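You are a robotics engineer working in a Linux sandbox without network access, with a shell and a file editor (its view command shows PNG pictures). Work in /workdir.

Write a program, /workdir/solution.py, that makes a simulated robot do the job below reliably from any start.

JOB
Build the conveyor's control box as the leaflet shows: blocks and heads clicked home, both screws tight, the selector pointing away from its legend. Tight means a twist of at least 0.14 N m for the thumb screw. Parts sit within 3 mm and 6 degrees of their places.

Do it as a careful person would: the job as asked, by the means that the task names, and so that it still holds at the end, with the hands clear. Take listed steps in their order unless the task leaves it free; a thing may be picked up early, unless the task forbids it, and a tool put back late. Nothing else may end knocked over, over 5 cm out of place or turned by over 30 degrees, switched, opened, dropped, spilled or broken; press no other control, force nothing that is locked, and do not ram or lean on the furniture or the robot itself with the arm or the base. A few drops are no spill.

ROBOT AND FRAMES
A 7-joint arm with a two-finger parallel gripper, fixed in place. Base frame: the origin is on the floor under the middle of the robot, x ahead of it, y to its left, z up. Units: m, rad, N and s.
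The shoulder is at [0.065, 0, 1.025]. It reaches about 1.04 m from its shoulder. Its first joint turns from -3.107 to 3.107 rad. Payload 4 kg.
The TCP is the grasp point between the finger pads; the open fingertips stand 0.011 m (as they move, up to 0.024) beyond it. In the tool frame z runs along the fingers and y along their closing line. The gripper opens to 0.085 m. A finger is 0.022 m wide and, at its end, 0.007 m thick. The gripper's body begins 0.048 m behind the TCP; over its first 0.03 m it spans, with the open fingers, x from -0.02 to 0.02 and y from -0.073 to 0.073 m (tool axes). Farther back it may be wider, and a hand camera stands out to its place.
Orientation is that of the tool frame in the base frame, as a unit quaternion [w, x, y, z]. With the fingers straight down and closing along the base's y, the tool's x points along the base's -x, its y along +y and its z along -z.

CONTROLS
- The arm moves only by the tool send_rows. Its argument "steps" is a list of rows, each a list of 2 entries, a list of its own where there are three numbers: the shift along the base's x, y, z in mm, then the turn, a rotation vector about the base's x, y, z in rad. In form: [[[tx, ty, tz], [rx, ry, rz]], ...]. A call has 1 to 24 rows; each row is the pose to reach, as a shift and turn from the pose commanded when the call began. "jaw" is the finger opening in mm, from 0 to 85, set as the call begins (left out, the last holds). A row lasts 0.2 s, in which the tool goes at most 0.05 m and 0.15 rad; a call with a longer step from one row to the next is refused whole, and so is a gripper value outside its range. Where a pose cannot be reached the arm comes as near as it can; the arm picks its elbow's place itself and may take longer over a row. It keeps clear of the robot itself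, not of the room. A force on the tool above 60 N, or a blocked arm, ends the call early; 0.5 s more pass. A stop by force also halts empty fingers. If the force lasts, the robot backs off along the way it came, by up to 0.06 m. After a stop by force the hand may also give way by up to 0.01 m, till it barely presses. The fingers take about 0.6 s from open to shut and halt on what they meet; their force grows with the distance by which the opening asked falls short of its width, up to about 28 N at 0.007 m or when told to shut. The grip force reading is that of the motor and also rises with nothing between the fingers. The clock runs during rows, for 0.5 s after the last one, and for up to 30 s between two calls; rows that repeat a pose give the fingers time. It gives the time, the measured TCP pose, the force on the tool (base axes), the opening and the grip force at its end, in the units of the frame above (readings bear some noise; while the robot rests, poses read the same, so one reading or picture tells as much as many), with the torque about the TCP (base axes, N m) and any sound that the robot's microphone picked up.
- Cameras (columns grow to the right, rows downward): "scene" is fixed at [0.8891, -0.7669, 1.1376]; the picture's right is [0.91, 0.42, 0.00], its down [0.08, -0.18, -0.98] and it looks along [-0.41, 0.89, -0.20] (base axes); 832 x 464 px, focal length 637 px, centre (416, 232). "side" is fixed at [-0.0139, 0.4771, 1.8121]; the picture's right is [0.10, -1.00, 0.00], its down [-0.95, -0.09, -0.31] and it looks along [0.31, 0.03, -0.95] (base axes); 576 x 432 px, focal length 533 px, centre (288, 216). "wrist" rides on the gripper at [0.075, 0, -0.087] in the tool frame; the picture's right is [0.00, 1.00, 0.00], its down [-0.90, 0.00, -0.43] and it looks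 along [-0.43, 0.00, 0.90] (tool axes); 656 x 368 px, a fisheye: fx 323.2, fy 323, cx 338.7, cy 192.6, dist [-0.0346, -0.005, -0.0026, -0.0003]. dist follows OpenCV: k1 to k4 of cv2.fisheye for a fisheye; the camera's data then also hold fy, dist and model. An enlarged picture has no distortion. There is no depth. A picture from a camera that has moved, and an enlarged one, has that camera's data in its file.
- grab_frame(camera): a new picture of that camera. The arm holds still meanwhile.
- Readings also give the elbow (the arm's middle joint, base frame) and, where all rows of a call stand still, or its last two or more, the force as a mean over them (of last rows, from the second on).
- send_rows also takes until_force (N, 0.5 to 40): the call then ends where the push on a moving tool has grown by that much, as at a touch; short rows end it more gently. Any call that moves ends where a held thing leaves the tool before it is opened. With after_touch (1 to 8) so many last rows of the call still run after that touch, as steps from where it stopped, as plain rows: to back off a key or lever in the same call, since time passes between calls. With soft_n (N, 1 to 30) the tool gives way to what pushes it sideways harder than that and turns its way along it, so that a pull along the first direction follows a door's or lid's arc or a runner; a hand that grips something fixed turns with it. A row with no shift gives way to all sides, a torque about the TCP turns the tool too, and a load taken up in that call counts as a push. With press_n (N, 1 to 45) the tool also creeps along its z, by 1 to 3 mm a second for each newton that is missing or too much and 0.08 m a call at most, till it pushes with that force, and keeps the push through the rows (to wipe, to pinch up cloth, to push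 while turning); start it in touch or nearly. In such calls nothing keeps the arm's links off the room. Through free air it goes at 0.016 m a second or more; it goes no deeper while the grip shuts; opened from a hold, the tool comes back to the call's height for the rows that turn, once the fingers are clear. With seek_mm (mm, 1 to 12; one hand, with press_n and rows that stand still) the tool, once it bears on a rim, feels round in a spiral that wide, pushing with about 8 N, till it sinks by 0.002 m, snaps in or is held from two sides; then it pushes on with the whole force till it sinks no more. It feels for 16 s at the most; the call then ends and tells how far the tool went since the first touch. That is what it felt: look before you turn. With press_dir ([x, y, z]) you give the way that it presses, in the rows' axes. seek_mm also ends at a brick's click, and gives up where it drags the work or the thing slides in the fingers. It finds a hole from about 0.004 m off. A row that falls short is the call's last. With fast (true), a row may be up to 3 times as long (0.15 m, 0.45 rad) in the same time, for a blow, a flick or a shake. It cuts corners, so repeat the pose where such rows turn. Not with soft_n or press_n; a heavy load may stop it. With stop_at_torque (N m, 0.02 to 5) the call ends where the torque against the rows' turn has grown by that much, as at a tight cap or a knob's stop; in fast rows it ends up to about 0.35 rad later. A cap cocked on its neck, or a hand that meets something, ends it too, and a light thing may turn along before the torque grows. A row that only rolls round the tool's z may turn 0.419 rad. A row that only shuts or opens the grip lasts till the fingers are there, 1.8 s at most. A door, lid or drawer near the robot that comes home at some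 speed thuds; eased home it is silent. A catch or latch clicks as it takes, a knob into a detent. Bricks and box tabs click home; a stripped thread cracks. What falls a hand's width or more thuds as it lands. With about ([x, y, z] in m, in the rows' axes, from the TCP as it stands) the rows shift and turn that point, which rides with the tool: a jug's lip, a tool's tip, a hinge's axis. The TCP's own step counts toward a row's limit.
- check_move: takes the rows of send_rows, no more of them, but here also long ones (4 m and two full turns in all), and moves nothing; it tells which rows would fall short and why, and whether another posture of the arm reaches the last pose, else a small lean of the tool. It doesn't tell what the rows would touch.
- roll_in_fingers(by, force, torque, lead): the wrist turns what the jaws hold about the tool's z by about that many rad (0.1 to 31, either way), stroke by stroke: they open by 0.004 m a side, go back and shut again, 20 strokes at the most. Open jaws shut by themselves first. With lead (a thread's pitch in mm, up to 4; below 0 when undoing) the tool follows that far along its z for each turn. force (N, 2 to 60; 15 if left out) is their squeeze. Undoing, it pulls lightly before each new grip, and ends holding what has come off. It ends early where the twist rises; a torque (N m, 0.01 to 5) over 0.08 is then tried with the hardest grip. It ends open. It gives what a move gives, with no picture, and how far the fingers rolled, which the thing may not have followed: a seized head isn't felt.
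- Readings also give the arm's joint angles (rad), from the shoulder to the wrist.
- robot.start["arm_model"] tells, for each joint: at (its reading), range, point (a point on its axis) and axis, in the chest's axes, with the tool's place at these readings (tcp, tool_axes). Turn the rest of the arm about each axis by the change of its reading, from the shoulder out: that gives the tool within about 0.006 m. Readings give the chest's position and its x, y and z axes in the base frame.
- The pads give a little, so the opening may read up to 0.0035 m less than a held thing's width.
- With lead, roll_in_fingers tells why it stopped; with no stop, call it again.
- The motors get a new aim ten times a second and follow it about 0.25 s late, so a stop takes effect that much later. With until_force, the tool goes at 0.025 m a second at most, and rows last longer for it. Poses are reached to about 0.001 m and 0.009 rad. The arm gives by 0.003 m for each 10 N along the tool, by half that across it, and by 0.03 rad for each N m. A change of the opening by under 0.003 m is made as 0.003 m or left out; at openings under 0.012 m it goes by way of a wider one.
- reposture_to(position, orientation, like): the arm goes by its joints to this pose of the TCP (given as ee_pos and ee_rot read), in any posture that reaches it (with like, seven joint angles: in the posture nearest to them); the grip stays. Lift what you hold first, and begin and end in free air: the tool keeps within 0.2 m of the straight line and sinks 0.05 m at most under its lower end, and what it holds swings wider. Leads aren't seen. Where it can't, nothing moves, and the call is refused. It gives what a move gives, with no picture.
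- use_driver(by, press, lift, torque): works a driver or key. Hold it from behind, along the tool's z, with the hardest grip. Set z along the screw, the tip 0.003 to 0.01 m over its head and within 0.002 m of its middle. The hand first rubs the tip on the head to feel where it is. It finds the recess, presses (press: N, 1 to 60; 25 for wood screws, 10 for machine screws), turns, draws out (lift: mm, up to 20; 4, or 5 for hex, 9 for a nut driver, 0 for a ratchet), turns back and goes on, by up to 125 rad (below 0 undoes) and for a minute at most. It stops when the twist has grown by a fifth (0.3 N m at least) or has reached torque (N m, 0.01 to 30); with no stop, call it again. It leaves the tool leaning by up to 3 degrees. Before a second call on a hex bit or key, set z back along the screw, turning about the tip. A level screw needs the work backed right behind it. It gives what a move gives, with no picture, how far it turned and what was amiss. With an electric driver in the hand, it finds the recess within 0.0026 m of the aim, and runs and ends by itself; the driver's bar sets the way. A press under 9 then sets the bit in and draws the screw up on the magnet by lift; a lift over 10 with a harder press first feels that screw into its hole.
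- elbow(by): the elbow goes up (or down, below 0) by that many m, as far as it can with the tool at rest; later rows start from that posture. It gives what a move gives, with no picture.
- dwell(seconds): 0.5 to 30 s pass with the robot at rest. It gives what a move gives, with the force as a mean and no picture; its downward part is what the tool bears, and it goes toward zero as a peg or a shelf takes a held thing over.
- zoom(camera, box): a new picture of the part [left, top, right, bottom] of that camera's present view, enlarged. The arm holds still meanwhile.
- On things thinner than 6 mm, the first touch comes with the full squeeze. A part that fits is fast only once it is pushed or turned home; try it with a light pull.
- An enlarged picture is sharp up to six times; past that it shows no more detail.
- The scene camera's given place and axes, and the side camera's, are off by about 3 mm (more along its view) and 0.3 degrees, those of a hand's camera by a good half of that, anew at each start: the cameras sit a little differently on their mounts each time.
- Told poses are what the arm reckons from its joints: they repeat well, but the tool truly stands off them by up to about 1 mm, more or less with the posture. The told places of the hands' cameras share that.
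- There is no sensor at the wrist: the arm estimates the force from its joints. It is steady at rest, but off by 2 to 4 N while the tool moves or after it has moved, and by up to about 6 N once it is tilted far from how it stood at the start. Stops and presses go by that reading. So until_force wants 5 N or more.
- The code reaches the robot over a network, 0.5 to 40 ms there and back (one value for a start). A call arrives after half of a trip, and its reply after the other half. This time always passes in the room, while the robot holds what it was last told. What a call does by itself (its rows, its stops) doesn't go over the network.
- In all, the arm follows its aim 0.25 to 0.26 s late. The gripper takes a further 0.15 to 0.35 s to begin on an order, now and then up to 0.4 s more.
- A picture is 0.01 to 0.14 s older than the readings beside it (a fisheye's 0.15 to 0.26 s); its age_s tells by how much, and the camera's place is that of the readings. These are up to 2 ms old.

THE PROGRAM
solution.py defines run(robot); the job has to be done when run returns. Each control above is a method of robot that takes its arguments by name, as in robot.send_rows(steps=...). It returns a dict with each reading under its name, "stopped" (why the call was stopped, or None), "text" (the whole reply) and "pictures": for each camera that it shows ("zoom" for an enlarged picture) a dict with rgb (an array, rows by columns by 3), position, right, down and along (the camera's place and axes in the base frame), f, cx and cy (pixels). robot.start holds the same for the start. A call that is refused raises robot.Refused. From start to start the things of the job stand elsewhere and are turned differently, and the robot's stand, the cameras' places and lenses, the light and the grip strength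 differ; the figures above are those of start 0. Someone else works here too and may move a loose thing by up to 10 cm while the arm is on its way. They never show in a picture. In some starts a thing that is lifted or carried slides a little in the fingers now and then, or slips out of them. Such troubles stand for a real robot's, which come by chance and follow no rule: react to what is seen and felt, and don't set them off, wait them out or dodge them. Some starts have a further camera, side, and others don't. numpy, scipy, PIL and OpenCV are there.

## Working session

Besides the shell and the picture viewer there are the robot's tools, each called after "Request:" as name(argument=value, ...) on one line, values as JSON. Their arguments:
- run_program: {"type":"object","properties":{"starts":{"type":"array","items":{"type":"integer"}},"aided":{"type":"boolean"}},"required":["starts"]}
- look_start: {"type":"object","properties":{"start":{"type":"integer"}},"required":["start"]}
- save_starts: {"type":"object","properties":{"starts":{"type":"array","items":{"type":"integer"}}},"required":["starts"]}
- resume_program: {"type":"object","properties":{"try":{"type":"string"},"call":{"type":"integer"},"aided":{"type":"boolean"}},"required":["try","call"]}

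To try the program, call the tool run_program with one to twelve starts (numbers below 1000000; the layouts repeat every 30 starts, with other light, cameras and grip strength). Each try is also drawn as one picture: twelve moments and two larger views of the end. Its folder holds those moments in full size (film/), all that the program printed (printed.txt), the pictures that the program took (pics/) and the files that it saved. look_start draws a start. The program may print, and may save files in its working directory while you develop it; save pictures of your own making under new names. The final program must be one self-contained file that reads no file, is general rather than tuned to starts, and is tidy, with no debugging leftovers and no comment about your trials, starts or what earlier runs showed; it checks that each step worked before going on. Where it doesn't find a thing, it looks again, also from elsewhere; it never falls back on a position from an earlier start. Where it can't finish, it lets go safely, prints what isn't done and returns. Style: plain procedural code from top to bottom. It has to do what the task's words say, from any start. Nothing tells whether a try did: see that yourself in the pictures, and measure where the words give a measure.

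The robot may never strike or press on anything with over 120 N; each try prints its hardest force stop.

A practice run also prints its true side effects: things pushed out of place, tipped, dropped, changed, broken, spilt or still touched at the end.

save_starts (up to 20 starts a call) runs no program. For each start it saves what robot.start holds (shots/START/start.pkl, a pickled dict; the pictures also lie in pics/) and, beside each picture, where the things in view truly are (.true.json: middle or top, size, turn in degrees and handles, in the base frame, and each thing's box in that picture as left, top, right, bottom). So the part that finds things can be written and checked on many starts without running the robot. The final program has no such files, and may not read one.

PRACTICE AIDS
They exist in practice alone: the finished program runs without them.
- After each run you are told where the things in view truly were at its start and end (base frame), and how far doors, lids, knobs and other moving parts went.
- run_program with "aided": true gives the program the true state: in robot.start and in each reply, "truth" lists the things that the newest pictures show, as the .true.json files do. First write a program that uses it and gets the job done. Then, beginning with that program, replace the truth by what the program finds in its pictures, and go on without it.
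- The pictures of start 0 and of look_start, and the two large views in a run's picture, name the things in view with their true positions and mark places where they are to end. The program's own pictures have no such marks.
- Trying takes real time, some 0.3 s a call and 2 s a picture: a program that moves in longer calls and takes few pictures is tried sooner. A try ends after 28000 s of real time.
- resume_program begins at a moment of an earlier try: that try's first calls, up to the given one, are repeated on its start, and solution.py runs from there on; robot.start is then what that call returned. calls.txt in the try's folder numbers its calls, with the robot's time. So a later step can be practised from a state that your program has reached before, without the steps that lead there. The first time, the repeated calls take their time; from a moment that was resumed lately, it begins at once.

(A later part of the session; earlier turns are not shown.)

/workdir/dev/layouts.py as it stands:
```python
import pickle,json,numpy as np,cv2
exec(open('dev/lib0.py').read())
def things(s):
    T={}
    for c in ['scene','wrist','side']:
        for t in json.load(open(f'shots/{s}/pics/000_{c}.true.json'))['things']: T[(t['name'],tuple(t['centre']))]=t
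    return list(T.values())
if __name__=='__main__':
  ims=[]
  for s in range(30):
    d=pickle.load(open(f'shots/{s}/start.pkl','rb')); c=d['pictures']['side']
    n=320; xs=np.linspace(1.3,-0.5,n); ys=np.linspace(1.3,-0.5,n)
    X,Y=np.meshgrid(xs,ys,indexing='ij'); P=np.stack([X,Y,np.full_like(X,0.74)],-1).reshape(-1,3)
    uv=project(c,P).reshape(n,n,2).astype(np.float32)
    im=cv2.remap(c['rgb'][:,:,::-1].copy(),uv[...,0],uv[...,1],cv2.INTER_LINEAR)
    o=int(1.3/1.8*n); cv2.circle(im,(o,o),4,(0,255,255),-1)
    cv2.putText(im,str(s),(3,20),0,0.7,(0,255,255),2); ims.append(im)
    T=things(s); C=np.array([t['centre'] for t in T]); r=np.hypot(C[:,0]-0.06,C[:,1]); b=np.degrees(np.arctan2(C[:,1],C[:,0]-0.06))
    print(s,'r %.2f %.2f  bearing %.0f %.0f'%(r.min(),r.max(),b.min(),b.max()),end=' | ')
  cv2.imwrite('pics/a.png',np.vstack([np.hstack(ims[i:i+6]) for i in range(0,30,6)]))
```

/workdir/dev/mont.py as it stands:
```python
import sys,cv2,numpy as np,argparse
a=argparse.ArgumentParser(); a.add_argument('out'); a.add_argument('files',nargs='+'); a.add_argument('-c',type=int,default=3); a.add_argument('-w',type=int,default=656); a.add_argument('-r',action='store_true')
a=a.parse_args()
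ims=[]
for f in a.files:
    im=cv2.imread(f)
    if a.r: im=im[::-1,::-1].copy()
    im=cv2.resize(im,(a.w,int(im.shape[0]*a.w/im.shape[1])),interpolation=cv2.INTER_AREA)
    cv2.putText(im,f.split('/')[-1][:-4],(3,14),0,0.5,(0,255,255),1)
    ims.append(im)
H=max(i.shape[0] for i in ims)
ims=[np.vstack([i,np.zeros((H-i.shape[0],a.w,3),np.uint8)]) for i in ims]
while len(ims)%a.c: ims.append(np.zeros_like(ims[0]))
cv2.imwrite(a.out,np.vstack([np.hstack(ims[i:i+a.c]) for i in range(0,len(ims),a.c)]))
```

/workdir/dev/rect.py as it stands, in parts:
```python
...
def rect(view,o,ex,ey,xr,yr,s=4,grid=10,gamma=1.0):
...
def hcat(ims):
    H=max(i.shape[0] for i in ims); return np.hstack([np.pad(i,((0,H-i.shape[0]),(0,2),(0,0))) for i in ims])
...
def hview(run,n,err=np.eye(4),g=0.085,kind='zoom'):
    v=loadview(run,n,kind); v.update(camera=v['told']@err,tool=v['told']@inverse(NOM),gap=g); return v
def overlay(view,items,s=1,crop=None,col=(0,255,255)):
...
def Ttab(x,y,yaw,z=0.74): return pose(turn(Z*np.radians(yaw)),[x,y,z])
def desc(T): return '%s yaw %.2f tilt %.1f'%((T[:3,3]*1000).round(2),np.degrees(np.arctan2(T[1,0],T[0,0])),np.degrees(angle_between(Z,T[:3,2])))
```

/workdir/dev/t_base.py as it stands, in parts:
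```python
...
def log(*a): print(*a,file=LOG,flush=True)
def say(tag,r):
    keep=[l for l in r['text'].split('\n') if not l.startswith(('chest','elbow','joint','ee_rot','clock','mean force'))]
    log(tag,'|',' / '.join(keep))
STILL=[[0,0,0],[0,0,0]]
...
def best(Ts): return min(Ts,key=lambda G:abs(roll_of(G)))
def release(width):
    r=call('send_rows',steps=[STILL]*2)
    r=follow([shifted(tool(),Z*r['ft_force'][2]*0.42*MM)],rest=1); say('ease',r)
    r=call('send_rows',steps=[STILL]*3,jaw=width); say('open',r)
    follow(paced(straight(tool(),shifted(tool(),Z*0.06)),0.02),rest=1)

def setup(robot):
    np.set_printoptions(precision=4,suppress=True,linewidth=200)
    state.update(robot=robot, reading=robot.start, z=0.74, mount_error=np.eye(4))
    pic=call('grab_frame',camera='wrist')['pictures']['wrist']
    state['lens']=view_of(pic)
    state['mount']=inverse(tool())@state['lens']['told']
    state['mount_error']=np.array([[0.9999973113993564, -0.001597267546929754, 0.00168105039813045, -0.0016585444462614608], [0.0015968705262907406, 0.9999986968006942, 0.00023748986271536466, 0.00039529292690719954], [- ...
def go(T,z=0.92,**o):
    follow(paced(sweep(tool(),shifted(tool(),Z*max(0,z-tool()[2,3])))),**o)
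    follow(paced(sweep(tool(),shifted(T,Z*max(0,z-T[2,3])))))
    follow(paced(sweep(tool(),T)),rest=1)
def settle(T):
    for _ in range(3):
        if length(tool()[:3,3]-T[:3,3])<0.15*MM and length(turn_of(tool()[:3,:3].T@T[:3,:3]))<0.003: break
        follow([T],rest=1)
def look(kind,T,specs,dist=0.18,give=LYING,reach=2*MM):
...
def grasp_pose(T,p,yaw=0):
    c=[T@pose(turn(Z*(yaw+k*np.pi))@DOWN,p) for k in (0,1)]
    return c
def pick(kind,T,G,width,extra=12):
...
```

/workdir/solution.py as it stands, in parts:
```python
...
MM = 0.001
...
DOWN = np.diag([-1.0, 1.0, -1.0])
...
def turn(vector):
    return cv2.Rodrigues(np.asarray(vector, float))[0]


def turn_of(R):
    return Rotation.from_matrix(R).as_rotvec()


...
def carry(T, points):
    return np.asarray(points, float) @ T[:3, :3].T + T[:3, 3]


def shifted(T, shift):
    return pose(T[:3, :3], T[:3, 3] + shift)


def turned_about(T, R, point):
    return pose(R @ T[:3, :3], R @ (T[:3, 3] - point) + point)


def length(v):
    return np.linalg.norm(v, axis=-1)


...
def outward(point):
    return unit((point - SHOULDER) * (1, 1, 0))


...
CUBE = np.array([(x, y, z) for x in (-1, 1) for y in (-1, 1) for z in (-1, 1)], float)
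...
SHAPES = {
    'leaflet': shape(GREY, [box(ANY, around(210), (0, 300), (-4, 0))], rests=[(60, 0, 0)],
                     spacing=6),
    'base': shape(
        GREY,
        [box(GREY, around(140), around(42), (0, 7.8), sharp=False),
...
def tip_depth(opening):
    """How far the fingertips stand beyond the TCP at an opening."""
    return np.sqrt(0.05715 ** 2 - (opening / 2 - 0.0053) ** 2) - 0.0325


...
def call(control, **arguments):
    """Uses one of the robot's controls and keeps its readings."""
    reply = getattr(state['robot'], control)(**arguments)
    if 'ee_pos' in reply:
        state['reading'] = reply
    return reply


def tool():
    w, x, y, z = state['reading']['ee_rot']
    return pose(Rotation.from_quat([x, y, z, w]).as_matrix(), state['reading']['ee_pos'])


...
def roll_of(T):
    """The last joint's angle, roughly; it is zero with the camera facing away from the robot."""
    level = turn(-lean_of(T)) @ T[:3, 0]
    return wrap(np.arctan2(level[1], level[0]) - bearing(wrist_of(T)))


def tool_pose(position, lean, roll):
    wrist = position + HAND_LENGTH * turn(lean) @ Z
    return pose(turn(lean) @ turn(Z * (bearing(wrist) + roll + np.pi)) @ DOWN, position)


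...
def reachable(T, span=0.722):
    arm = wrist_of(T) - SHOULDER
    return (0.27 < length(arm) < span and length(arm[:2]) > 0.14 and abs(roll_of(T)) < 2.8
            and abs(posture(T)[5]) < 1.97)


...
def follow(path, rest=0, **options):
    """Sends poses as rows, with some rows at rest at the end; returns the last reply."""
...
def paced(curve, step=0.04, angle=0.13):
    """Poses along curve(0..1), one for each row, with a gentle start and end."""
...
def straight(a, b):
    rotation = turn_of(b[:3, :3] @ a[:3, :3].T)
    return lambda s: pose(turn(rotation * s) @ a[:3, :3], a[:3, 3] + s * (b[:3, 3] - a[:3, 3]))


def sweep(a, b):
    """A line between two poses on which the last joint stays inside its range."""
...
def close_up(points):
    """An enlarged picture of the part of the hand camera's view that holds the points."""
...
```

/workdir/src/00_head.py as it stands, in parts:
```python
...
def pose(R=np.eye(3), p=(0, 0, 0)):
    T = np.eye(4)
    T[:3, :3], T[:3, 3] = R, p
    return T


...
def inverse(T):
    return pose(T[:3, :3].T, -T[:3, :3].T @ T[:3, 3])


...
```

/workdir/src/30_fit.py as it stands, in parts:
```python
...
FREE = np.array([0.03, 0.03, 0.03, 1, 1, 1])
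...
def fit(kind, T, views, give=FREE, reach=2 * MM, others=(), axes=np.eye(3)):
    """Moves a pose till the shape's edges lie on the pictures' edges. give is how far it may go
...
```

```bash
cd /workdir && cat runs/013*/log.txt | cut -c1-340
```

```text
shut [-0.31, 0.06, 0.03]
0 0 [-0.3 -0.9 -0.4] 0.5 [1.9, 0.5, -0.8] [-0.19, 0.29, 0.1] None [] [([0.237, 0.456, 0.771], 41.0), ([0.164, 0.393, 0.81], 171.0)]
0 1 [-0.3 -0.9 -0.5] -0.5 [0.4, 0.0, -0.7] [-0.17, 0.09, -0.11] None [] [([0.237, 0.456, 0.771], 41.0), ([0.164, 0.393, 0.809], 114.0)]
0 2 [-0.3 -1.  -0.6] -1.51 [1.4, 0.9, -0.4] [-0.24, 0.35, -0.12] None [] [([0.237, 0.456, 0.771], 41.0), ([0.164, 0.393, 0.809], 56.0)]
shut [-0.3, 0.13, -0.12]
1 0 [-0.5 -1.1  0.8] 0.49 [-1.3, -2.8, 1.0] [-0.27, -0.12, -0.01] None [] [([0.237, 0.456, 0.771], 41.0), ([0.164, 0.393, 0.809], -1.0)]
1 1 [-0.6 -1.   0.6] -0.5 [-0.5, -1.5, -1.4] [-0.29, 0.15, -0.06] None [] [([0.237, 0.456, 0.771], 41.0), ([0.164, 0.393, 0.809], -57.0)]
1 2 [-0.5 -0.9  0.5] -1.51 [-1.2, -0.9, 0.2] [-0.35, -0.2, -0.1] None [] [([0.237, 0.456, 0.771], 41.0), ([0.164, 0.393, 0.809], -115.0)]
shut [-0.38, 0.07, -0.03]
2 0 [-0.3 -1.6 -0.2] 0.49 [0.3, -3.3, 1.5] [-0.36, 0.24, -0.12] None [] [([0.237, 0.456, 0.771], 41.0), ([0.164, 0.393, 0.809], -172.0)]
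2 1 [-1.  -1.4 -0.2] -0.5 [-0.9, -3.6, 1.6] [-0.12, 0.41, -0.05] None [] [([0.237, 0.456, 0.771], 41.0), ([0.164, 0.393, 0.809], 130.0)]
2 2 [-1.3 -0.7 -0.3] -1.5 [-1.7, -1.1, -0.4] [-0.15, 0.3, -0.04] None [] [([0.237, 0.456, 0.771], 41.0), ([0.164, 0.393, 0.808], 73.0)]
shut [-0.63, 0.15, 0.0]
3 0 [-0.4 -1.4 -0.2] 0.5 [0.5, -4.9, 1.6] [-0.35, 0.02, 0.03] None [] [([0.237, 0.456, 0.771], 41.0), ([0.164, 0.393, 0.808], 16.0)]
3 1 [-0.7 -1.4 -0.2] -0.49 [-1.1, -4.0, 2.2] [-0.17, 0.18, -0.03] None [] [([0.237, 0.456, 0.771], 41.0), ([0.164, 0.393, 0.808], -41.0)]
3 2 [-0.9 -1.  -0.3] -1.5 [-2.4, -3.1, 1.8] [-0.19, 0.03, -0.21] None [] [([0.237, 0.456, 0.771], 41.0), ([0.164, 0.393, 0.808], -98.0)]
shut [0.01, 0.15, 0.02]
4 0 [-0.5 -0.8 -0.7] 0.5 [0.6, -0.8, -0.6] [-0.03, 0.2, -0.05] None [] [([0.237, 0.456, 0.771], 41.0), ([0.164, 0.393, 0.808], -155.0)]
4 1 [-0.5 -0.9 -0.8] -0.5 [1.0, 0.3, -0.2] [-0.18, 0.2, -0.2] None [] [([0.237, 0.456, 0.771], 41.0), ([0.164, 0.393, 0.808], 148.0)]
4 2 [-0.5 -1.  -0.9] -1.5 [0.4, -0.4, -1.8] [-0.13, 0.15, -0.07] None [] [([0.237, 0.456, 0.771], 41.0), ([0.164, 0.393, 0.808], 90.0)]
shut [-0.37, 0.17, -0.18]
5 0 [-0.3 -1.9 -0.4] 0.51 [-1.6, -0.9, -0.7] [-0.44, 0.41, -0.02] None [] [([0.237, 0.456, 0.771], 41.0), ([0.164, 0.393, 0.808], 34.0)]
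5 1 [-1.3 -1.6 -0.7] -0.49 [-1.9, -1.7, -0.8] [-0.26, 0.49, 0.0] None [] [([0.237, 0.456, 0.771], 41.0), ([0.164, 0.393, 0.807], -24.0)]
5 2 [-1.7 -0.5 -0.9] -1.5 [-3.5, -1.5, 0.5] [-0.16, 0.17, -0.05] None [] [([0.237, 0.456, 0.771], 41.0), ([0.164, 0.393, 0.807], -81.0)]
shut [-0.28, 0.22, 0.02]
6 0 [-0.2 -1.5  0. ] 0.5 [-0.3, -3.7, -1.1] [-0.29, 0.34, -0.07] None [] [([0.237, 0.456, 0.771], 41.0), ([0.164, 0.393, 0.807], -137.0)]
6 1 [-1.  -1.5  0. ] -0.49 [-2.4, -3.5, 3.9] [-0.1, 0.34, 0.06] None [] [([0.237, 0.456, 0.771], 41.0), ([0.164, 0.393, 0.807], 166.0)]
6 2 [-1.  -0.6  0. ] -1.49 [-2.8, -1.8, -1.6] [-0.01, 0.12, -0.13] None [] [([0.237, 0.456, 0.771], 41.0), ([0.164, 0.393, 0.807], 109.0)]
shut [-0.22, 0.09, -0.06]
7 0 [-0.7 -0.1 -0.2] 0.5 [-0.8, 0.1, 0.2] [-0.24, 0.37, 0.0] None [] [([0.237, 0.456, 0.771], 41.0), ([0.164, 0.393, 0.807], 68.0)]
7 1 [ 0.2  0.1 -0.2] -0.5 [2.3, 1.2, 0.1] [-0.26, -0.05, 0.11] None [] [([0.237, 0.456, 0.771], 41.0), ([0.164, 0.393, 0.807], 66.0)]
7 2 [-0.2 -0.8 -0.5] -1.5 [1.4, -2.9, 1.3] [-0.26, 0.09, 0.1] None [] [([0.237, 0.456, 0.771], 41.0), ([0.164, 0.393, 0.807], 66.0)]
ease | ee_pos: [0.1641, 0.3934, 0.8366] / ft_force: [0.8, -2.2, -0.7] / wrist_torque: [-0.22, 0.06, -0.04] / finger_gap: 0.0189 / grasp_force: 28.0
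open | ee_pos: [0.1639, 0.3945, 0.8365] / ft_force: [0.2, 0.6, -0.8] / wrist_torque: [-0.22, 0.09, -0.07] / finger_gap: 0.0297 / grasp_force: 0.1
```

```bash
cd /workdir && tail -3 runs/013_start0/calls.txt; cat > dev/t_p3.py <<'E'
def tr(r):
    L=r.get('truth',[]) if isinstance(r.get('truth'),list) else r.get('truth',{}).get('things',[])
    return [(t['centre'],t['yaw']) for t in L if 'base' in t['name'] or ('screw' in t['name'] and t['centre'][2]>0.78)]
def tq(n=6):
    v=np.array([call('dwell',seconds=0.5)['wrist_torque'][2] for _ in range(n)]); return v
def run(robot):
    setup(robot)
    C=tool()
    for k,(dz,step,n) in enumerate([(0,0.25,3),(0,0.05,8),(0,0.4,4),(-3,0.2,4),(3,0.2,4),(0,0.2,4)]):
        r=call('send_rows',steps=[STILL]*2,jaw=28)
        G=tool_pose(C[:3,3]+Z*dz*MM,0*Z,0.7)
        follow(paced(sweep(tool(),G)),rest=1)
        settle(G)
        r=call('send_rows',steps=[STILL]*2,jaw=0); a=tq(3)
        r=call('send_rows',steps=[[[0,0,0],[0,0,-step*(i+1)]] for i in range(n)])
        b=tq()
        r=call('send_rows',steps=[STILL]*2,jaw=28)
        c=tq()
        log(k,a,b,c,round(b.mean()-c.mean(),3),tr(call('grab_frame',camera='side')))
    G=tool_pose(C[:3,3],0*Z,0.0); follow(paced(sweep(tool(),G)),rest=1); settle(G)
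    r=call('roll_in_fingers',by=3,lead=0.8,torque=0.2,force=28); log(r['text'],tr(call('grab_frame',camera='side')))
    release(30)
E
cat src/*.py dev/t_base.py dev/t_p3.py > solution.py
```

```text
485 576.5 s send_rows
486 578.0 s send_rows
487 579.8 s send_rows
```

Request:
resume_program(try="013_start0", call=486, aided=true)

```text
start 0: the program ran to its end; ended at 752 s after 155 calls; force stops 0; side effects: none; picture: runs/014_start0/film.png
truly, at the start (base frame, m): control box base middle [0.239, 0.456, 0.771], turned 41.0 degrees; control box cover middle [0.657, 0.274, 0.769], turned -45.0 degrees; green legend plate middle [0.244, 0.599, 0.745], turned 100.0 degrees; white legend plate middle [0.193, 0.83, 0.742], turned 47.0 degrees; yellow legend plate middle [0.088, 0.726, 0.742], turned 143.0 degrees; green contact block middle [0.171, 0.615, 0.756], turned -136.0 degrees; lamp block middle [0.405, 0.385, 0.756], turned -6.0 degrees; green contact block middle [0.42, 0.548, 0.756], turned -117.0 degrees; green contact block middle [0.417, 0.289, 0.756], turned 173.0 degrees; red contact block middle [0.424, 0.614, 0.756], turned 107.0 degrees; red contact block middle [0.091, 0.523, 0.756], turned -76.0 degrees; terminal block middle [-0.005, 0.659, 0.754], turned 165.0 degrees; thumb screw middle [0.507, 0.405, 0.754], turned -68.0 degrees; thumb screw middle [0.443, 0.456, 0.754], turned 73.0 degrees; green button head middle [0.618, 0.43, 0.754], turned 82.0 degrees; selector head middle [0.481, 0.095, 0.761], turned -77.0 degrees
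truly, at the end (base frame, m): control box base middle [0.237, 0.457, 0.771], turned 41.0 degrees; control box cover middle [0.245, 0.464, 0.781], turned 41.0 degrees; green legend plate middle [0.244, 0.599, 0.745], turned 100.0 degrees; white legend plate middle [0.193, 0.83, 0.742], turned 47.0 degrees; yellow legend plate middle [0.088, 0.726, 0.742], turned 143.0 degrees; green contact block middle [0.194, 0.569, 0.756], turned -136.0 degrees; lamp block middle [0.209, 0.432, 0.769], turned 40.0 degrees; green contact block middle [0.192, 0.418, 0.77], turned -139.0 degrees; red contact block middle [0.282, 0.495, 0.769], turned -139.0 degrees; terminal block middle [0.298, 0.509, 0.766], turned 40.0 degrees; thumb screw middle [0.507, 0.405, 0.754], turned -68.0 degrees; thumb screw middle [0.163, 0.393, 0.807], turned 62.0 degrees; green button head middle [0.618, 0.43, 0.754], turned 82.0 degrees; selector head middle [0.481, 0.095, 0.761], turned -77.0 degrees; red mushroom head middle [0.573, 0.259, 0.763], turned 57.0 degrees; legend rest middle [0.225, 0.702, 0.748], turned -46.0 degrees
```

```bash
cd /workdir && cat runs/014*/log.txt | cut -c1-340
```

```text
0 [-0.08 -0.09 -0.05] [-0.06 -0.03 -0.09  0.06 -0.04 -0.11] [-0.1  -0.1  -0.1  -0.09 -0.09 -0.09] 0.05 [([0.237, 0.456, 0.771], 41.0), ([0.164, 0.393, 0.807], 65.0)]
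1 [ 0.01 -0.01 -0.02] [-0.02  0.05  0.04  0.   -0.03  0.06] [-0.03 -0.03 -0.03 -0.04 -0.04 -0.03] 0.05 [([0.237, 0.456, 0.771], 41.0), ([0.164, 0.393, 0.807], 64.0)]
2 [-0.24 -0.2  -0.17] [0.07 0.04 0.07 0.   0.02 0.01] [-0.03 -0.03 -0.03 -0.03 -0.02 -0.03] 0.063 [([0.237, 0.456, 0.771], 41.0), ([0.163, 0.393, 0.807], 64.0)]
3 [-0.17 -0.1  -0.09] [0.01 0.04 0.09 0.1  0.09 0.07] [0.04 0.05 0.04 0.05 0.05 0.05] 0.02 [([0.237, 0.457, 0.771], 41.0), ([0.163, 0.393, 0.807], 63.0)]
4 [-0.2  -0.28 -0.22] [-0.04 -0.07 -0.06 -0.06 -0.01 -0.02] [0.02 0.01 0.02 0.02 0.02 0.02] -0.062 [([0.237, 0.457, 0.771], 41.0), ([0.163, 0.393, 0.807], 63.0)]
5 [0.03 0.08 0.17] [-0.06  0.03 -0.2  -0.16  0.   -0.16] [-0.18 -0.18 -0.17 -0.17 -0.17 -0.17] 0.082 [([0.237, 0.457, 0.771], 41.0), ([0.163, 0.393, 0.807], 62.0)]
clock: 747.4
ee_pos: [0.1636, 0.394, 0.8363]
ee_rot: [0.0, 0.811, 0.585, 0.001]
ft_force: [0.4, 1.2, -0.3]
mean force: [0.36, 1.17, -0.31]
wrist_torque: [-0.16, 0.06, 0.01]
finger_gap: 0.0289
grasp_force: 0.1
joint angles: [1.581, 0.534, 0.377, 1.951, -0.29, 0.709, 0.22]
elbow: [0.063, 0.216, 1.386]
chest position: [-0.0, -0.0, 1.0247]
chest axes: [[1.0, 0.0, 0.0], [0.0, 1.0, 0.0], [0.0, 0.0, 1.0]]
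fingers rolled: 0.035
strokes: 2
stopped: the twist at the wrist rose to the torque asked for [([0.237, 0.457, 0.771], 41.0), ([0.163, 0.393, 0.807], 62.0)]
ease | ee_pos: [0.1636, 0.394, 0.8363] / ft_force: [0.4, 1.2, -0.4] / wrist_torque: [-0.16, 0.04, 0.01] / finger_gap: 0.0289 / grasp_force: 0.1
open | ee_pos: [0.1636, 0.394, 0.8363] / ft_force: [0.3, 1.2, -0.4] / wrist_torque: [-0.15, 0.03, 0.01] / finger_gap: 0.0289 / grasp_force: 0.1
```

```bash
cd /workdir
cat > /tmp/a.py <<'E'
exec(open('dev/rect.py').read())
E0=np.load('dev/E0.npy')
B=Ttab(0.2387,0.4568,41.16)
vs=[hview('010_start0',n,E0,0.075) for n in (297,303)]
for z0 in (0.011,0.012,0.014):
    C,q=fit('cover',B@pose(p=[0,0,z0]),vs,FREE,1*MM); print(desc(inverse(B)@C),q)
ims=[overlay(v,[('cover',B@pose(p=[0,0,0.0115]))],1.2) for v in vs]
cv2.imwrite('pics/a.png',hcat(ims))
E
python3 /tmp/a.py
```

```text
[ 1.    1.01 12.79] yaw 0.00 tilt 0.2 0.7064823977445294
[ 0.31  0.75 13.66] yaw 0.01 tilt 0.5 0.687324805289384
[ 0.29  0.78 13.71] yaw 0.01 tilt 0.5 0.6872045751997405
```

View /workdir/pics/a.png

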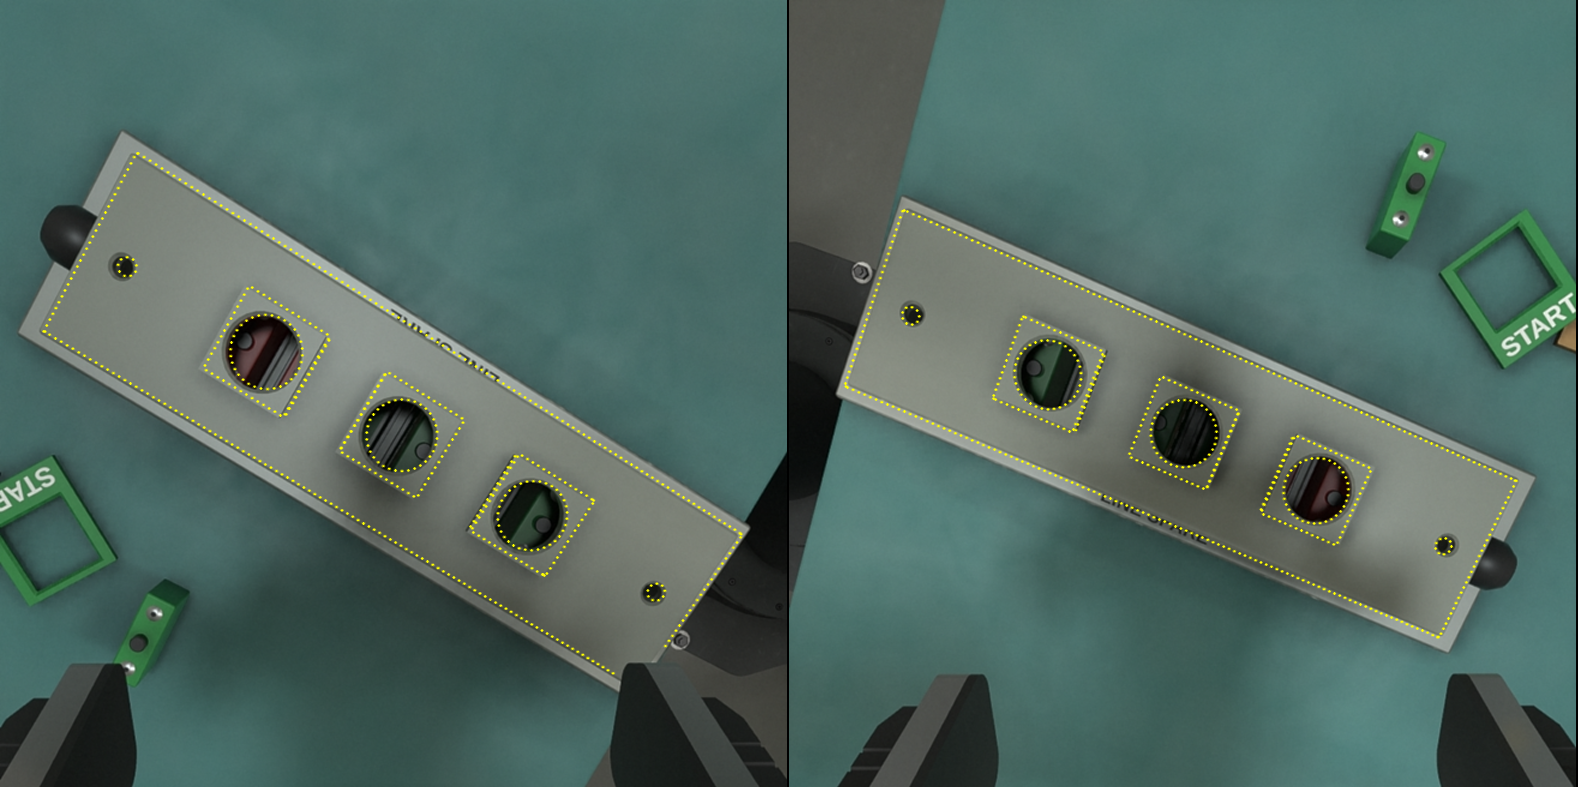

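```bash
cd /workdir && tail -1 runs/014_start0/calls.txt; cat > dev/t_p4.py <<'E'
def tr(r,name):
    L=r.get('truth',[]) if isinstance(r.get('truth'),list) else r.get('truth',{}).get('things',[])
    return [(t['centre'],t['yaw'],t['tilt'],t['foot_top_z']) for t in L if name in t['name']]
def creep(P,name,n=20,limit=26):
    for i in range(n):
        r=call('send_rows',steps=[[[0,0,-1.5],[0,0,0]]]*2); log('  ',i,(tool()-P)[:3,3]*1000,r['ft_force'],r['text'].split('heard')[1:])
        if r['ft_force'][2]>limit: break
    log(tr(call('grab_frame',camera='side'),name))
def run(robot):
    setup(robot)
    C=look('cover',Ttab(0.237,0.4575,40.7)@pose(p=[0,0,0.012]),[(-1.5,0.2),(1.5,0.2)],0.24)
    for kind,T,x,name in [('yellow plate',Ttab(0.088,0.726,143)@pose(p=[0,0.0055,0]),48,'yellow')]:
        T=look(kind,T,[(0,-0.25)],0.2)
        c=[]
        for k in (0,1):
            for lean in (-0.1,0.1):
                G=T@pose(turn(Y*lean)@turn(Z*k*np.pi)@DOWN,[0,-0.0055,0.0015+tip_depth(0.047)])
                P=C@pose(p=[x*MM,0,0.054])@inverse(T)@G
                if reachable(G,0.73) and reachable(P): c.append(G)
        G=best(c)
        go(shifted(G,Z*0.03),jaw=56); settle(shifted(G,Z*0.012))
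        r=follow([shifted(G,Z*z*MM) for z in (8,4,0,-4)],until_force=6); log('table',(tool()-G)[:3,3]*1000,r['stopped'])
        follow([shifted(tool(),Z*1.5*MM)],rest=1)
        r=call('send_rows',steps=[STILL]*3,jaw=0); say('grip',r)
        H=inverse(tool())@T
        close_up(carry(tool()@H,SHAPES[kind]['corners']))
        r=follow(paced(straight(tool(),shifted(tool(),Z*0.08-outward(G[:3,3])*0.03)),0.02),rest=2); say('lift',r)
        P=C@pose(p=[x*MM,0,0.054])@inverse(H)
        go(shifted(P,Z*0.03)); settle(shifted(P,Z*0.02))
        v=close_up(carry(tool()@H,SHAPES[kind]['corners']*1.6))
        T2,q=fit(kind,tool()@H,[v],np.array([.001,.0005,.005,.02,.1,.02]),2*MM,axes=tool()[:3,:3]); H2=inverse(tool())@T2
        log('in hand',(H2-H)[:3,3]*1000,np.degrees(turn_of((H2@inverse(H))[:3,:3])),round(q,2))
        settle(shifted(P,Z*0.008))
        creep(P,name,limit=8)
        close_up(carry(tool()@H,SHAPES[kind]['corners']*1.6))
        release(53)
        log(tr(call('grab_frame',camera='side'),name))
    for kind,T,x,z,name in [('mushroom head',Ttab(0.5727,0.2599,0),48,0.026,'mush'),('selector head',Ttab(0.481,0.095,-77),0,0.014,'selector'),('button head',Ttab(0.618,0.43,0),-48,0.014,'button')]:
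        T=look(kind,T,[(0,0)],0.2)
        goal=C@pose(p=[x*MM,0,0.0583-0.013])
        w=38 if x==48 else 33
        if x==0: G=best(grasp_pose(T,[0,0,z+tip_depth(w*MM)]))
        else: G=T@pose(DOWN,[0,0,z+tip_depth(w*MM)]); T=turned_about(T,turn(Z*(-roll_of(G)+(1.7 if x==48 else 0))),T[:3,3]); G=T@pose(DOWN,[0,0,z+tip_depth(w*MM)])
        H=pick(kind,T,G,w,10)
        P=best([goal@pose(turn(Z*k*np.pi))@inverse(H) for k in ((0,) if x==0 else (0,1))])
        go(shifted(P,Z*0.04)); settle(shifted(P,Z*0.03))
        v=close_up(carry(tool()@H,SHAPES[kind]['corners']*1.6))
        T2,q=fit(kind,tool()@H,[v],np.array([.001,.0005,.005,.02,.1,.02]),3*MM,axes=tool()[:3,:3]); H2=inverse(tool())@T2
        log('in hand',(H2-H)[:3,3]*1000,np.degrees(turn_of((H2@inverse(H))[:3,:3])),round(q,2))
        settle(shifted(P,Z*0.018))
        creep(P,name,24)
        close_up(carry(tool()@H,SHAPES[kind]['corners']*1.6))
        release(w+10)
        log(tr(call('grab_frame',camera='side'),name))
    look('cover',C,[(-1.5,0.3),(1.5,0.3)],0.24)
E
cat src/*.py dev/t_base.py dev/t_p4.py > solution.py
```

```text
641 752.0 s send_rows
```

Request:
resume_program(try="014_start0", call=641, aided=true)

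```text
start 0: the program ran to its end; ended at 1004 s after 236 calls; force stops 0; side effects: none; picture: runs/015_start0/film.png
truly, at the start (base frame, m): control box base middle [0.239, 0.456, 0.771], turned 41.0 degrees; control box cover middle [0.657, 0.274, 0.769], turned -45.0 degrees; green legend plate middle [0.244, 0.599, 0.745], turned 100.0 degrees; white legend plate middle [0.193, 0.83, 0.742], turned 47.0 degrees; yellow legend plate middle [0.088, 0.726, 0.742], turned 143.0 degrees; green contact block middle [0.171, 0.615, 0.756], turned -136.0 degrees; lamp block middle [0.405, 0.385, 0.756], turned -6.0 degrees; green contact block middle [0.42, 0.548, 0.756], turned -117.0 degrees; green contact block middle [0.417, 0.289, 0.756], turned 173.0 degrees; red contact block middle [0.424, 0.614, 0.756], turned 107.0 degrees; red contact block middle [0.091, 0.523, 0.756], turned -76.0 degrees; terminal block middle [-0.005, 0.659, 0.754], turned 165.0 degrees; thumb screw middle [0.507, 0.405, 0.754], turned -68.0 degrees; thumb screw middle [0.443, 0.456, 0.754], turned 73.0 degrees; green button head middle [0.618, 0.43, 0.754], turned 82.0 degrees; selector head middle [0.481, 0.095, 0.761], turned -77.0 degrees
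truly, at the end (base frame, m): control box base middle [0.237, 0.457, 0.771], turned 41.0 degrees; control box cover middle [0.245, 0.465, 0.781], turned 41.0 degrees; green legend plate middle [0.244, 0.599, 0.745], turned 100.0 degrees; white legend plate middle [0.193, 0.83, 0.742], turned 47.0 degrees; yellow legend plate middle [0.276, 0.485, 0.808], turned 41.0 degrees; green contact block middle [0.194, 0.569, 0.756], turned -136.0 degrees; green contact block middle [0.229, 0.45, 0.769], turned -139.0 degrees; thumb screw middle [0.507, 0.405, 0.754], turned -68.0 degrees; thumb screw middle [0.163, 0.394, 0.807], turned 62.0 degrees; green button head middle [0.2, 0.426, 0.811], turned 85.0 degrees; selector head middle [0.321, 0.429, 0.755], turned -75.0 degrees; red mushroom head middle [0.273, 0.489, 0.82], turned -27.0 degrees; legend rest middle [0.225, 0.702, 0.748], turned -46.0 degrees; leaflet middle [0.569, 0.711, 0.873], turned -47.0 degrees
```

```bash
cd /workdir && grep -v "^ease\|^open\|^lift" runs/015*/log.txt | awk '!/^   [0-9]+ / || /snap/ || ($0 !~ /, -[0-9.]+\] \[\]$/ && $0 !~ /, 0\.[0-9]\] \[\]$/)' | cut -c1-200;  ls runs/015_start0/pics | grep zoom.png | tr '\n' ' '
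```

```text
look cover [236.81 458.36 751.98] yaw 40.56 tilt 0.0 0.62
look yellow plate [ 84.2  723.19 740.03] yaw 142.96 tilt 0.0 0.81
table [ 0.4891  0.021  -2.4034] None
grip | ee_pos: [0.0877, 0.728, 0.763] / ft_force: [1.2, 1.8, 3.7] / wrist_torque: [-0.36, 0.31, 0.05] / finger_gap: 0.0467 / grasp_force: 24.5
in hand [-0.1635 -0.1391 -0.1389] [ 0.1005 -2.9336 -0.0719] 0.65
   6 [-0.5162 -0.3466 -0.2798] [-0.2, 0.0, 2.9] []
   7 [-0.5162 -0.2466 -0.2798] [-0.5, -0.4, 4.8] []
   8 [-0.5162 -0.2466 -0.3798] [-0.8, -1.5, 8.2] []
[([0.276, 0.484, 0.808], 41.0, 0, [0.806, 0.81])]
[([0.276, 0.484, 0.808], 41.0, 0, [0.806, 0.81])]
look mushroom head [573.   259.58 740.02] yaw 0.00 tilt 0.0 0.96
grip | ee_pos: [0.574, 0.2589, 0.7893] / ft_force: [0.7, 1.0, -1.0] / wrist_torque: [-0.21, 0.13, -0.02] / finger_gap: 0.0381 / grasp_force: 27.9
in hand [-0.1629  0.1557 -0.6491] [ 0.0199 -0.1253 -0.0006] 0.57
in hand [-0.3182 -0.2744 -0.8947] [-0.0666  0.4796 -0.0031] 0.85
   5 [ 0.2007 -0.0149  9.8081] [1.2, 0.2, 1.3] []
   6 [ 0.2007 -0.0149  9.4081] [1.0, -0.1, 2.2] []
   7 [ 0.0007 -0.2149  8.7081] [0.6, -0.6, 4.1] []
   8 [ 0.0007 -0.3149  6.4081] [1.0, -0.1, 3.4] []
   9 [ 0.0007 -0.3149  6.1081] [0.7, -0.7, 5.3] []
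   10 [ 0.2007 -0.2149  5.6081] [0.4, -1.0, 6.9] []
   11 [ 0.3007 -0.2149  5.1081] [0.1, -1.7, 9.1] []
   12 [ 0.1007 -0.2149  4.7081] [-0.1, -2.2, 10.9] []
   13 [ 0.1007 -0.2149  4.3081] [-0.4, -2.8, 12.7] []
   14 [ 0.1007 -0.2149  3.7081] [-0.8, -3.5, 15.5] []
   15 [0.1007 0.0851 0.0081] [0.6, -1.5, 11.1] [': snap']
   16 [0.0007 0.0851 0.0081] [1.6, -1.1, 12.9] []
   17 [0.1007 0.0851 0.0081] [1.2, -1.9, 16.1] []
   18 [ 0.1007  0.1851 -0.0919] [0.9, -2.5, 17.9] []
   19 [ 0.1007  0.1851 -0.0919] [0.2, -3.7, 21.6] []
   20 [ 0.1007  0.1851 -0.0919] [0.0, -4.3, 23.2] []
   21 [ 0.1007  0.1851 -0.0919] [-0.7, -5.6, 26.7] []
[([0.273, 0.489, 0.82], -27.0, 0, [0.797, 0.843])]
[([0.273, 0.489, 0.82], -27.0, 0, [0.797, 0.843])]
look selector head [481.28  95.29 740.03] yaw -77.50 tilt 0.0 0.89
grip | ee_pos: [0.4808, 0.0952, 0.7783] / ft_force: [0.8, 0.3, -1.3] / wrist_torque: [-0.06, 0.04, -0.15] / finger_gap: 0.0327 / grasp_force: 27.5
in hand [-0.2156 -0.218  -0.433 ] [-0.019  -0.1616  0.0087] 0.72
in hand [-1.2996 -0.019  -1.229 ] [-0.0122 -3.2063  0.0081] 0.21
   13 [ 0.0993 -0.4056 -1.6521] [1.2, 0.7, 2.2] []
   14 [ 0.0993 -0.4056 -1.6521] [0.7, -0.6, 6.7] []
   15 [ 0.0993 -0.4056 -1.6521] [0.6, -1.2, 8.5] []
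   16 [ 0.0993 -0.4056 -1.7521] [-0.3, -2.0, 12.1] []
   17 [ 0.0993 -0.4056 -1.7521] [-0.5, -2.6, 14.0] []
   18 [ 0.0993 -0.4056 -1.7521] [-0.7, -3.2, 15.7] []
   19 [ 0.0993 -0.4056 -1.7521] [-1.1, -4.2, 19.5] []
   20 [ 0.0993 -0.3056 -1.7521] [-1.3, -4.8, 21.3] []
   21 [ 0.0993 -0.3056 -1.8521] [-1.6, -5.8, 24.8] []
   22 [ 0.0993 -0.3056 -1.8521] [-2.1, -6.2, 26.5] []
[([0.321, 0.429, 0.755], -75.0, 122, [0.73, 0.78])]
[([0.321, 0.429, 0.755], -75.0, 122, [0.73, 0.78])]
look button head [617.6  430.46 740.03] yaw 0.00 tilt 0.0 0.81
grip | ee_pos: [0.6174, 0.4302, 0.7782] / ft_force: [0.5, 1.4, 1.2] / wrist_torque: [-0.07, 0.17, 0.03] / finger_gap: 0.0327 / grasp_force: 27.8
in hand [-0.814  -0.1092  0.9301] [-0.0075  0.265  -0.0001] 0.53
in hand [-0.3514 -0.2859 -0.6181] [-0.2363 -0.3098 -0.0034] 0.88
   3 [-0.8418 -0.4101 12.2821] [0.0, 0.2, 1.0] []
   4 [-0.6418 -0.3101 11.2821] [0.4, 0.6, 1.5] []
   5 [ 0.1582 -0.3101  9.6821] [2.0, 0.5, 3.0] []
   6 [ 0.5582 -0.4101  8.7821] [2.2, 1.9, 2.6] []
   7 [ 0.5582 -0.4101  8.2821] [2.4, 1.1, 5.4] []
   8 [ 0.3582 -0.4101  6.5821] [2.7, 1.4, 5.0] []
   9 [ 0.2582 -0.3101  5.3821] [2.4, 0.8, 5.4] []
   10 [ 0.3582 -0.3101  4.9821] [2.5, 0.0, 8.8] []
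   11 [ 0.1582 -0.4101  4.1821] [1.4, -0.1, 9.6] []
   12 [ 0.1582 -0.4101  3.7821] [2.2, -1.0, 13.4] []
   13 [ 0.2582 -0.3101  1.8821] [2.6, -1.3, 11.0] []
   14 [ 0.2582 -0.3101  0.3821] [2.0, -0.3, 9.5] [': snap']
   15 [ 0.3582 -0.3101  0.1821] [2.3, -1.1, 12.2] []
   16 [ 0.4582 -0.2101  0.0821] [2.6, -2.7, 17.6] []
   17 [ 0.4582 -0.2101  0.0821] [2.5, -3.7, 20.2] []
   18 [ 0.4582 -0.2101  0.0821] [1.9, -4.8, 25.6] []
   19 [ 0.4582 -0.2101  0.0821] [1.8, -5.4, 26.9] []
[([0.2, 0.426, 0.811], 85.0, 0, [0.797, 0.825])]
[([0.2, 0.426, 0.811], 85.0, 0, [0.797, 0.825])]
look cover [236.77 458.69 752.03] yaw 40.58 tilt 0.1 0.51
709_zoom.png 715_zoom.png 720_zoom.png 730_zoom.png 739_zoom.png 753_zoom.png 763_zoom.png 777_zoom.png 784_zoom.png 811_zoom.png 822_zoom.png 835_zoom.png 842_zoom.png 871_zoom.png 882_zoom.png 895_zoom.png 902_zoom.png 928_zoom.png 938_zoom.png 944_zoom.png 
```

```bash
cd /workdir
cd runs/015_start0/pics && python3 ../../../dev/mont.py ../../../pics/a.png 720_zoom.png 739_zoom.png 753_zoom.png 784_zoom.png 835_zoom.png 902_zoom.png 928_zoom.png 944_zoom.png -c 4 -w 400; cd /workdir; python3 - <<'E'
import sys; sys.path.insert(0,'dev')
from layouts import *
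out=[]
for s in range(30):
    T=things(s)
    b=[t for t in T if 'base' in t['name']][0]; c=np.array(b['centre'][:2]); a=np.radians(b['yaw']); d=np.array([np.cos(a),np.sin(a)])
    rs=[np.hypot(*(c+k*0.097*d-[0.06,0])) for k in (-1,1)]
    cv=[t for t in T if 'cover' in t['name']]
    rc=np.hypot(*(np.array(cv[0]['centre'][:2])-[0.06,0])) if cv else -1
    rel=(b['yaw']-np.degrees(np.arctan2(c[1],c[0]-0.06))+180)%360-180
    far=sum(np.hypot(t['centre'][0]-0.06,t['centre'][1])>0.72 for t in T)
    out.append('%d: %.2f %.2f rel%.0f cov %.2f far%d'%(s,*rs,rel,rc,far))
print(' | '.join(out))
E
```

```text
0: 0.41 0.58 rel-28 cov 0.66 far2 | 1: 0.51 0.48 rel-100 cov 0.68 far1 | 2: 0.43 0.40 rel-98 cov 0.58 far0 | 3: 0.63 0.44 rel174 cov 0.78 far3 | 4: 0.61 0.42 rel163 cov 0.65 far2 | 5: 0.59 0.61 rel85 cov 0.67 far2 | 6: 0.57 0.54 rel-99 cov 0.64 far2 | 7: 0.51 0.70 rel-12 cov 0.72 far3 | 8: 0.49 0.45 rel-102 cov 0.62 far1 | 9: 0.64 0.45 rel163 cov 0.70 far1 | 10: 0.48 0.68 rel-10 cov 0.50 far3 | 11: 0.58 0.56 rel-95 cov 0.71 far0 | 12: 0.36 0.56 rel-9 cov 0.48 far2 | 13: 0.46 0.46 rel-90 cov 0.64 far0 | 14: 0.58 0.53 rel-106 cov 0.79 far4 | 15: 0.35 0.53 rel-24 cov 0.61 far2 | 16: 0.54 0.62 rel67 cov 0.71 far4 | 17: 0.53 0.46 rel-113 cov 0.73 far2 | 18: 0.54 0.48 rel-106 cov 0.69 far3 | 19: 0.53 0.53 rel-88 cov 0.65 far2 | 20: 0.41 0.44 rel79 cov 0.71 far2 | 21: 0.50 0.47 rel-101 cov 0.62 far0 | 22: 0.50 0.47 rel-97 cov 0.60 far0 | 23: 0.48 0.48 rel-88 cov 0.67 far1 | 24: 0.49 0.44 rel-103 cov 0.61 far1 | 25: 0.76 0.70 rel-106 cov 0.79 far4 | 26: 0.64 0.65 rel86 cov 0.76 far2 | 27: 0.51 0.47 rel-102 cov 0.65 far1 | 28: 0.63 0.44 rel175 cov 0.70 far0 | 29: 0.51 0.48 rel-97 cov 0.66 far0
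```

View /workdir/pics/a.png

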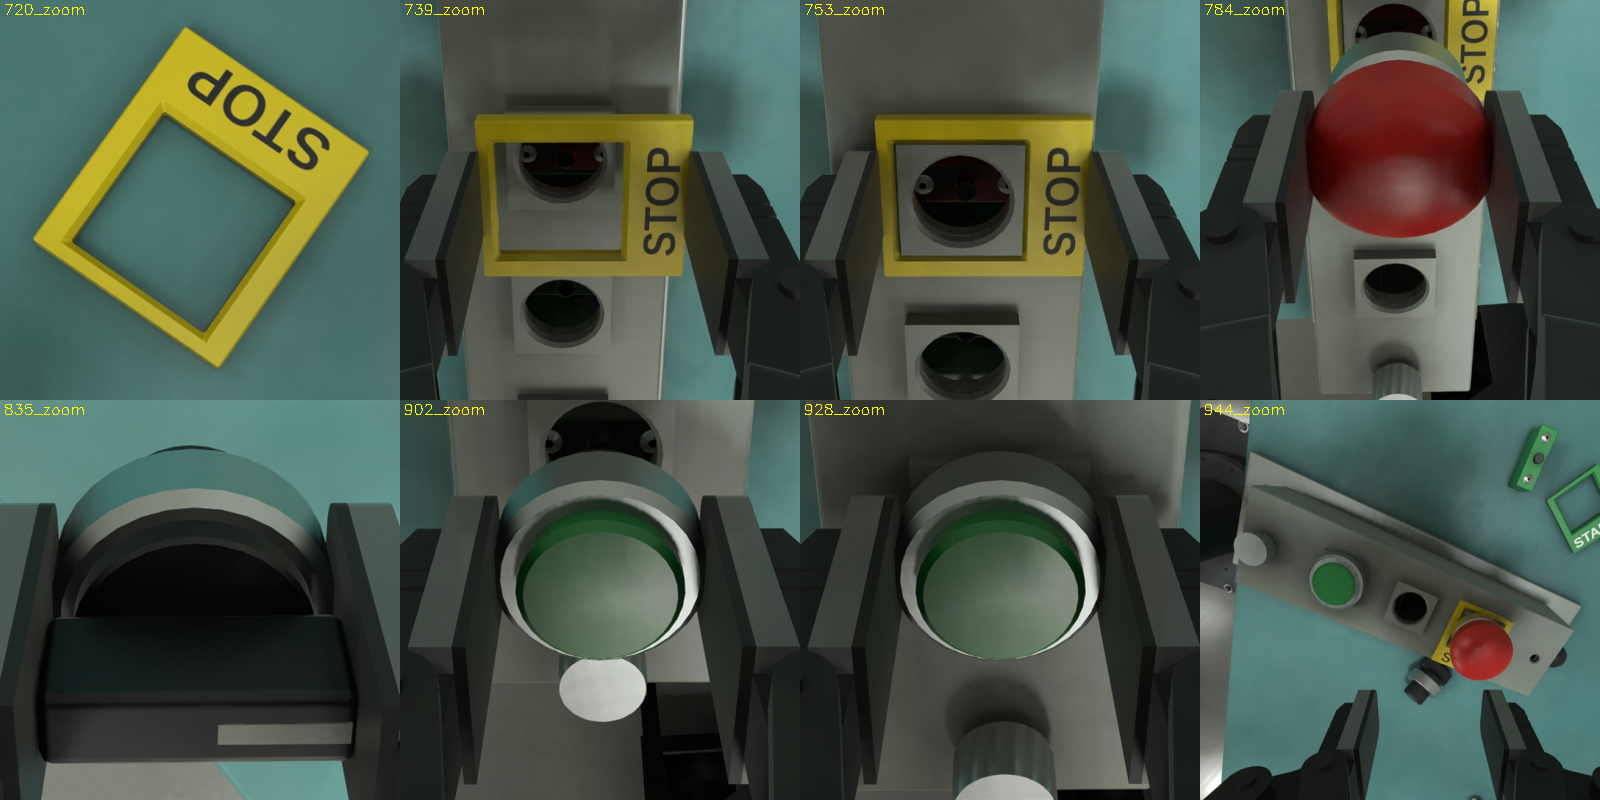

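```bash
cd /workdir && sed -n 14,34p runs/010_start0/calls.txt | tr '\n' ';'; cat > dev/t_p3.py <<'E'
def tr(r):
    L=r.get('truth',[]) if isinstance(r.get('truth'),list) else r.get('truth',{}).get('things',[])
    return [(t['centre'],t['yaw'],t['tilt'],t['foot_top_z']) for t in L if 'green contact' in t['name'] and length(np.array(t['centre'])-tool()[:3,3])<0.05]
def run(robot):
    setup(robot)
    log(desc(tool()),tr(call('grab_frame',camera='wrist')))
    close_up(carry(tool(),CUBE*0.025+Z*0.015))
    P=tool()
    for i in range(24):
        r=call('send_rows',steps=[[[0,0,-1.5],[0,0,0]]]*2); log('  ',i,(tool()-P)[:3,3]*1000,r['ft_force'],r['text'].split('heard')[1:],tr(call('grab_frame',camera='wrist')) if i%4==3 else '')
        if r['ft_force'][2]>38: break
    close_up(carry(tool(),CUBE*0.025+Z*0.015))
E
cat src/*.py dev/t_base.py dev/t_p3.py > solution.py
```

```text
14 18.2 s send_rows;15 19.1 s send_rows;16 20.0 s send_rows;17 21.6 s send_rows;18 23.5 s send_rows;19 23.5 s zoom;20 24.8 s send_rows;21 26.9 s send_rows;22 28.4 s send_rows;23 29.3 s send_rows;24 30.2 s send_rows;25 31.1 s send_rows;26 32.4 s send_rows;27 34.5 s send_rows;28 35.4 s send_rows;29 36.3 s send_rows;30 37.8 s send_rows;31 39.6 s send_rows;32 40.5 s send_rows;33 42.2 s send_rows;34 43.3 s send_rows;
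```

Request:
resume_program(try="010_start0", call=25, aided=true)

```text
start 0: the program ran to its end; ended at 53 s after 34 calls; force stops 0; side effects: station base is still touched; contact is still touched; picture: runs/016_start0/film.png
truly, at the start (base frame, m): control box base middle [0.239, 0.456, 0.771], turned 41.0 degrees; control box cover middle [0.657, 0.274, 0.769], turned -45.0 degrees; green legend plate middle [0.244, 0.599, 0.745], turned 100.0 degrees; white legend plate middle [0.193, 0.83, 0.742], turned 47.0 degrees; yellow legend plate middle [0.088, 0.726, 0.742], turned 143.0 degrees; green contact block middle [0.171, 0.615, 0.756], turned -136.0 degrees; lamp block middle [0.405, 0.385, 0.756], turned -6.0 degrees; green contact block middle [0.42, 0.548, 0.756], turned -117.0 degrees; green contact block middle [0.417, 0.289, 0.756], turned 173.0 degrees; red contact block middle [0.424, 0.614, 0.756], turned 107.0 degrees; red contact block middle [0.091, 0.523, 0.756], turned -76.0 degrees; terminal block middle [-0.005, 0.659, 0.754], turned 165.0 degrees; thumb screw middle [0.507, 0.405, 0.754], turned -68.0 degrees; thumb screw middle [0.443, 0.456, 0.754], turned 73.0 degrees; green button head middle [0.618, 0.43, 0.754], turned 82.0 degrees; selector head middle [0.481, 0.095, 0.761], turned -77.0 degrees
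truly, at the end (base frame, m): control box base middle [0.239, 0.456, 0.771], turned 41.0 degrees; control box cover middle [0.657, 0.274, 0.769], turned -45.0 degrees; green legend plate middle [0.244, 0.599, 0.745], turned 100.0 degrees; white legend plate middle [0.193, 0.83, 0.742], turned 47.0 degrees; yellow legend plate middle [0.088, 0.726, 0.742], turned 143.0 degrees; green contact block middle [0.171, 0.615, 0.756], turned -136.0 degrees; lamp block middle [0.405, 0.385, 0.756], turned -6.0 degrees; green contact block middle [0.42, 0.548, 0.756], turned -117.0 degrees; green contact block middle [0.194, 0.417, 0.769], turned -139.0 degrees; red contact block middle [0.424, 0.614, 0.756], turned 107.0 degrees; red contact block middle [0.091, 0.523, 0.756], turned -76.0 degrees; terminal block middle [-0.005, 0.659, 0.754], turned 165.0 degrees; thumb screw middle [0.507, 0.405, 0.754], turned -68.0 degrees; thumb screw middle [0.443, 0.456, 0.754], turned 73.0 degrees; green button head middle [0.618, 0.43, 0.754], turned 82.0 degrees; selector head middle [0.481, 0.095, 0.761], turned -77.0 degrees
```

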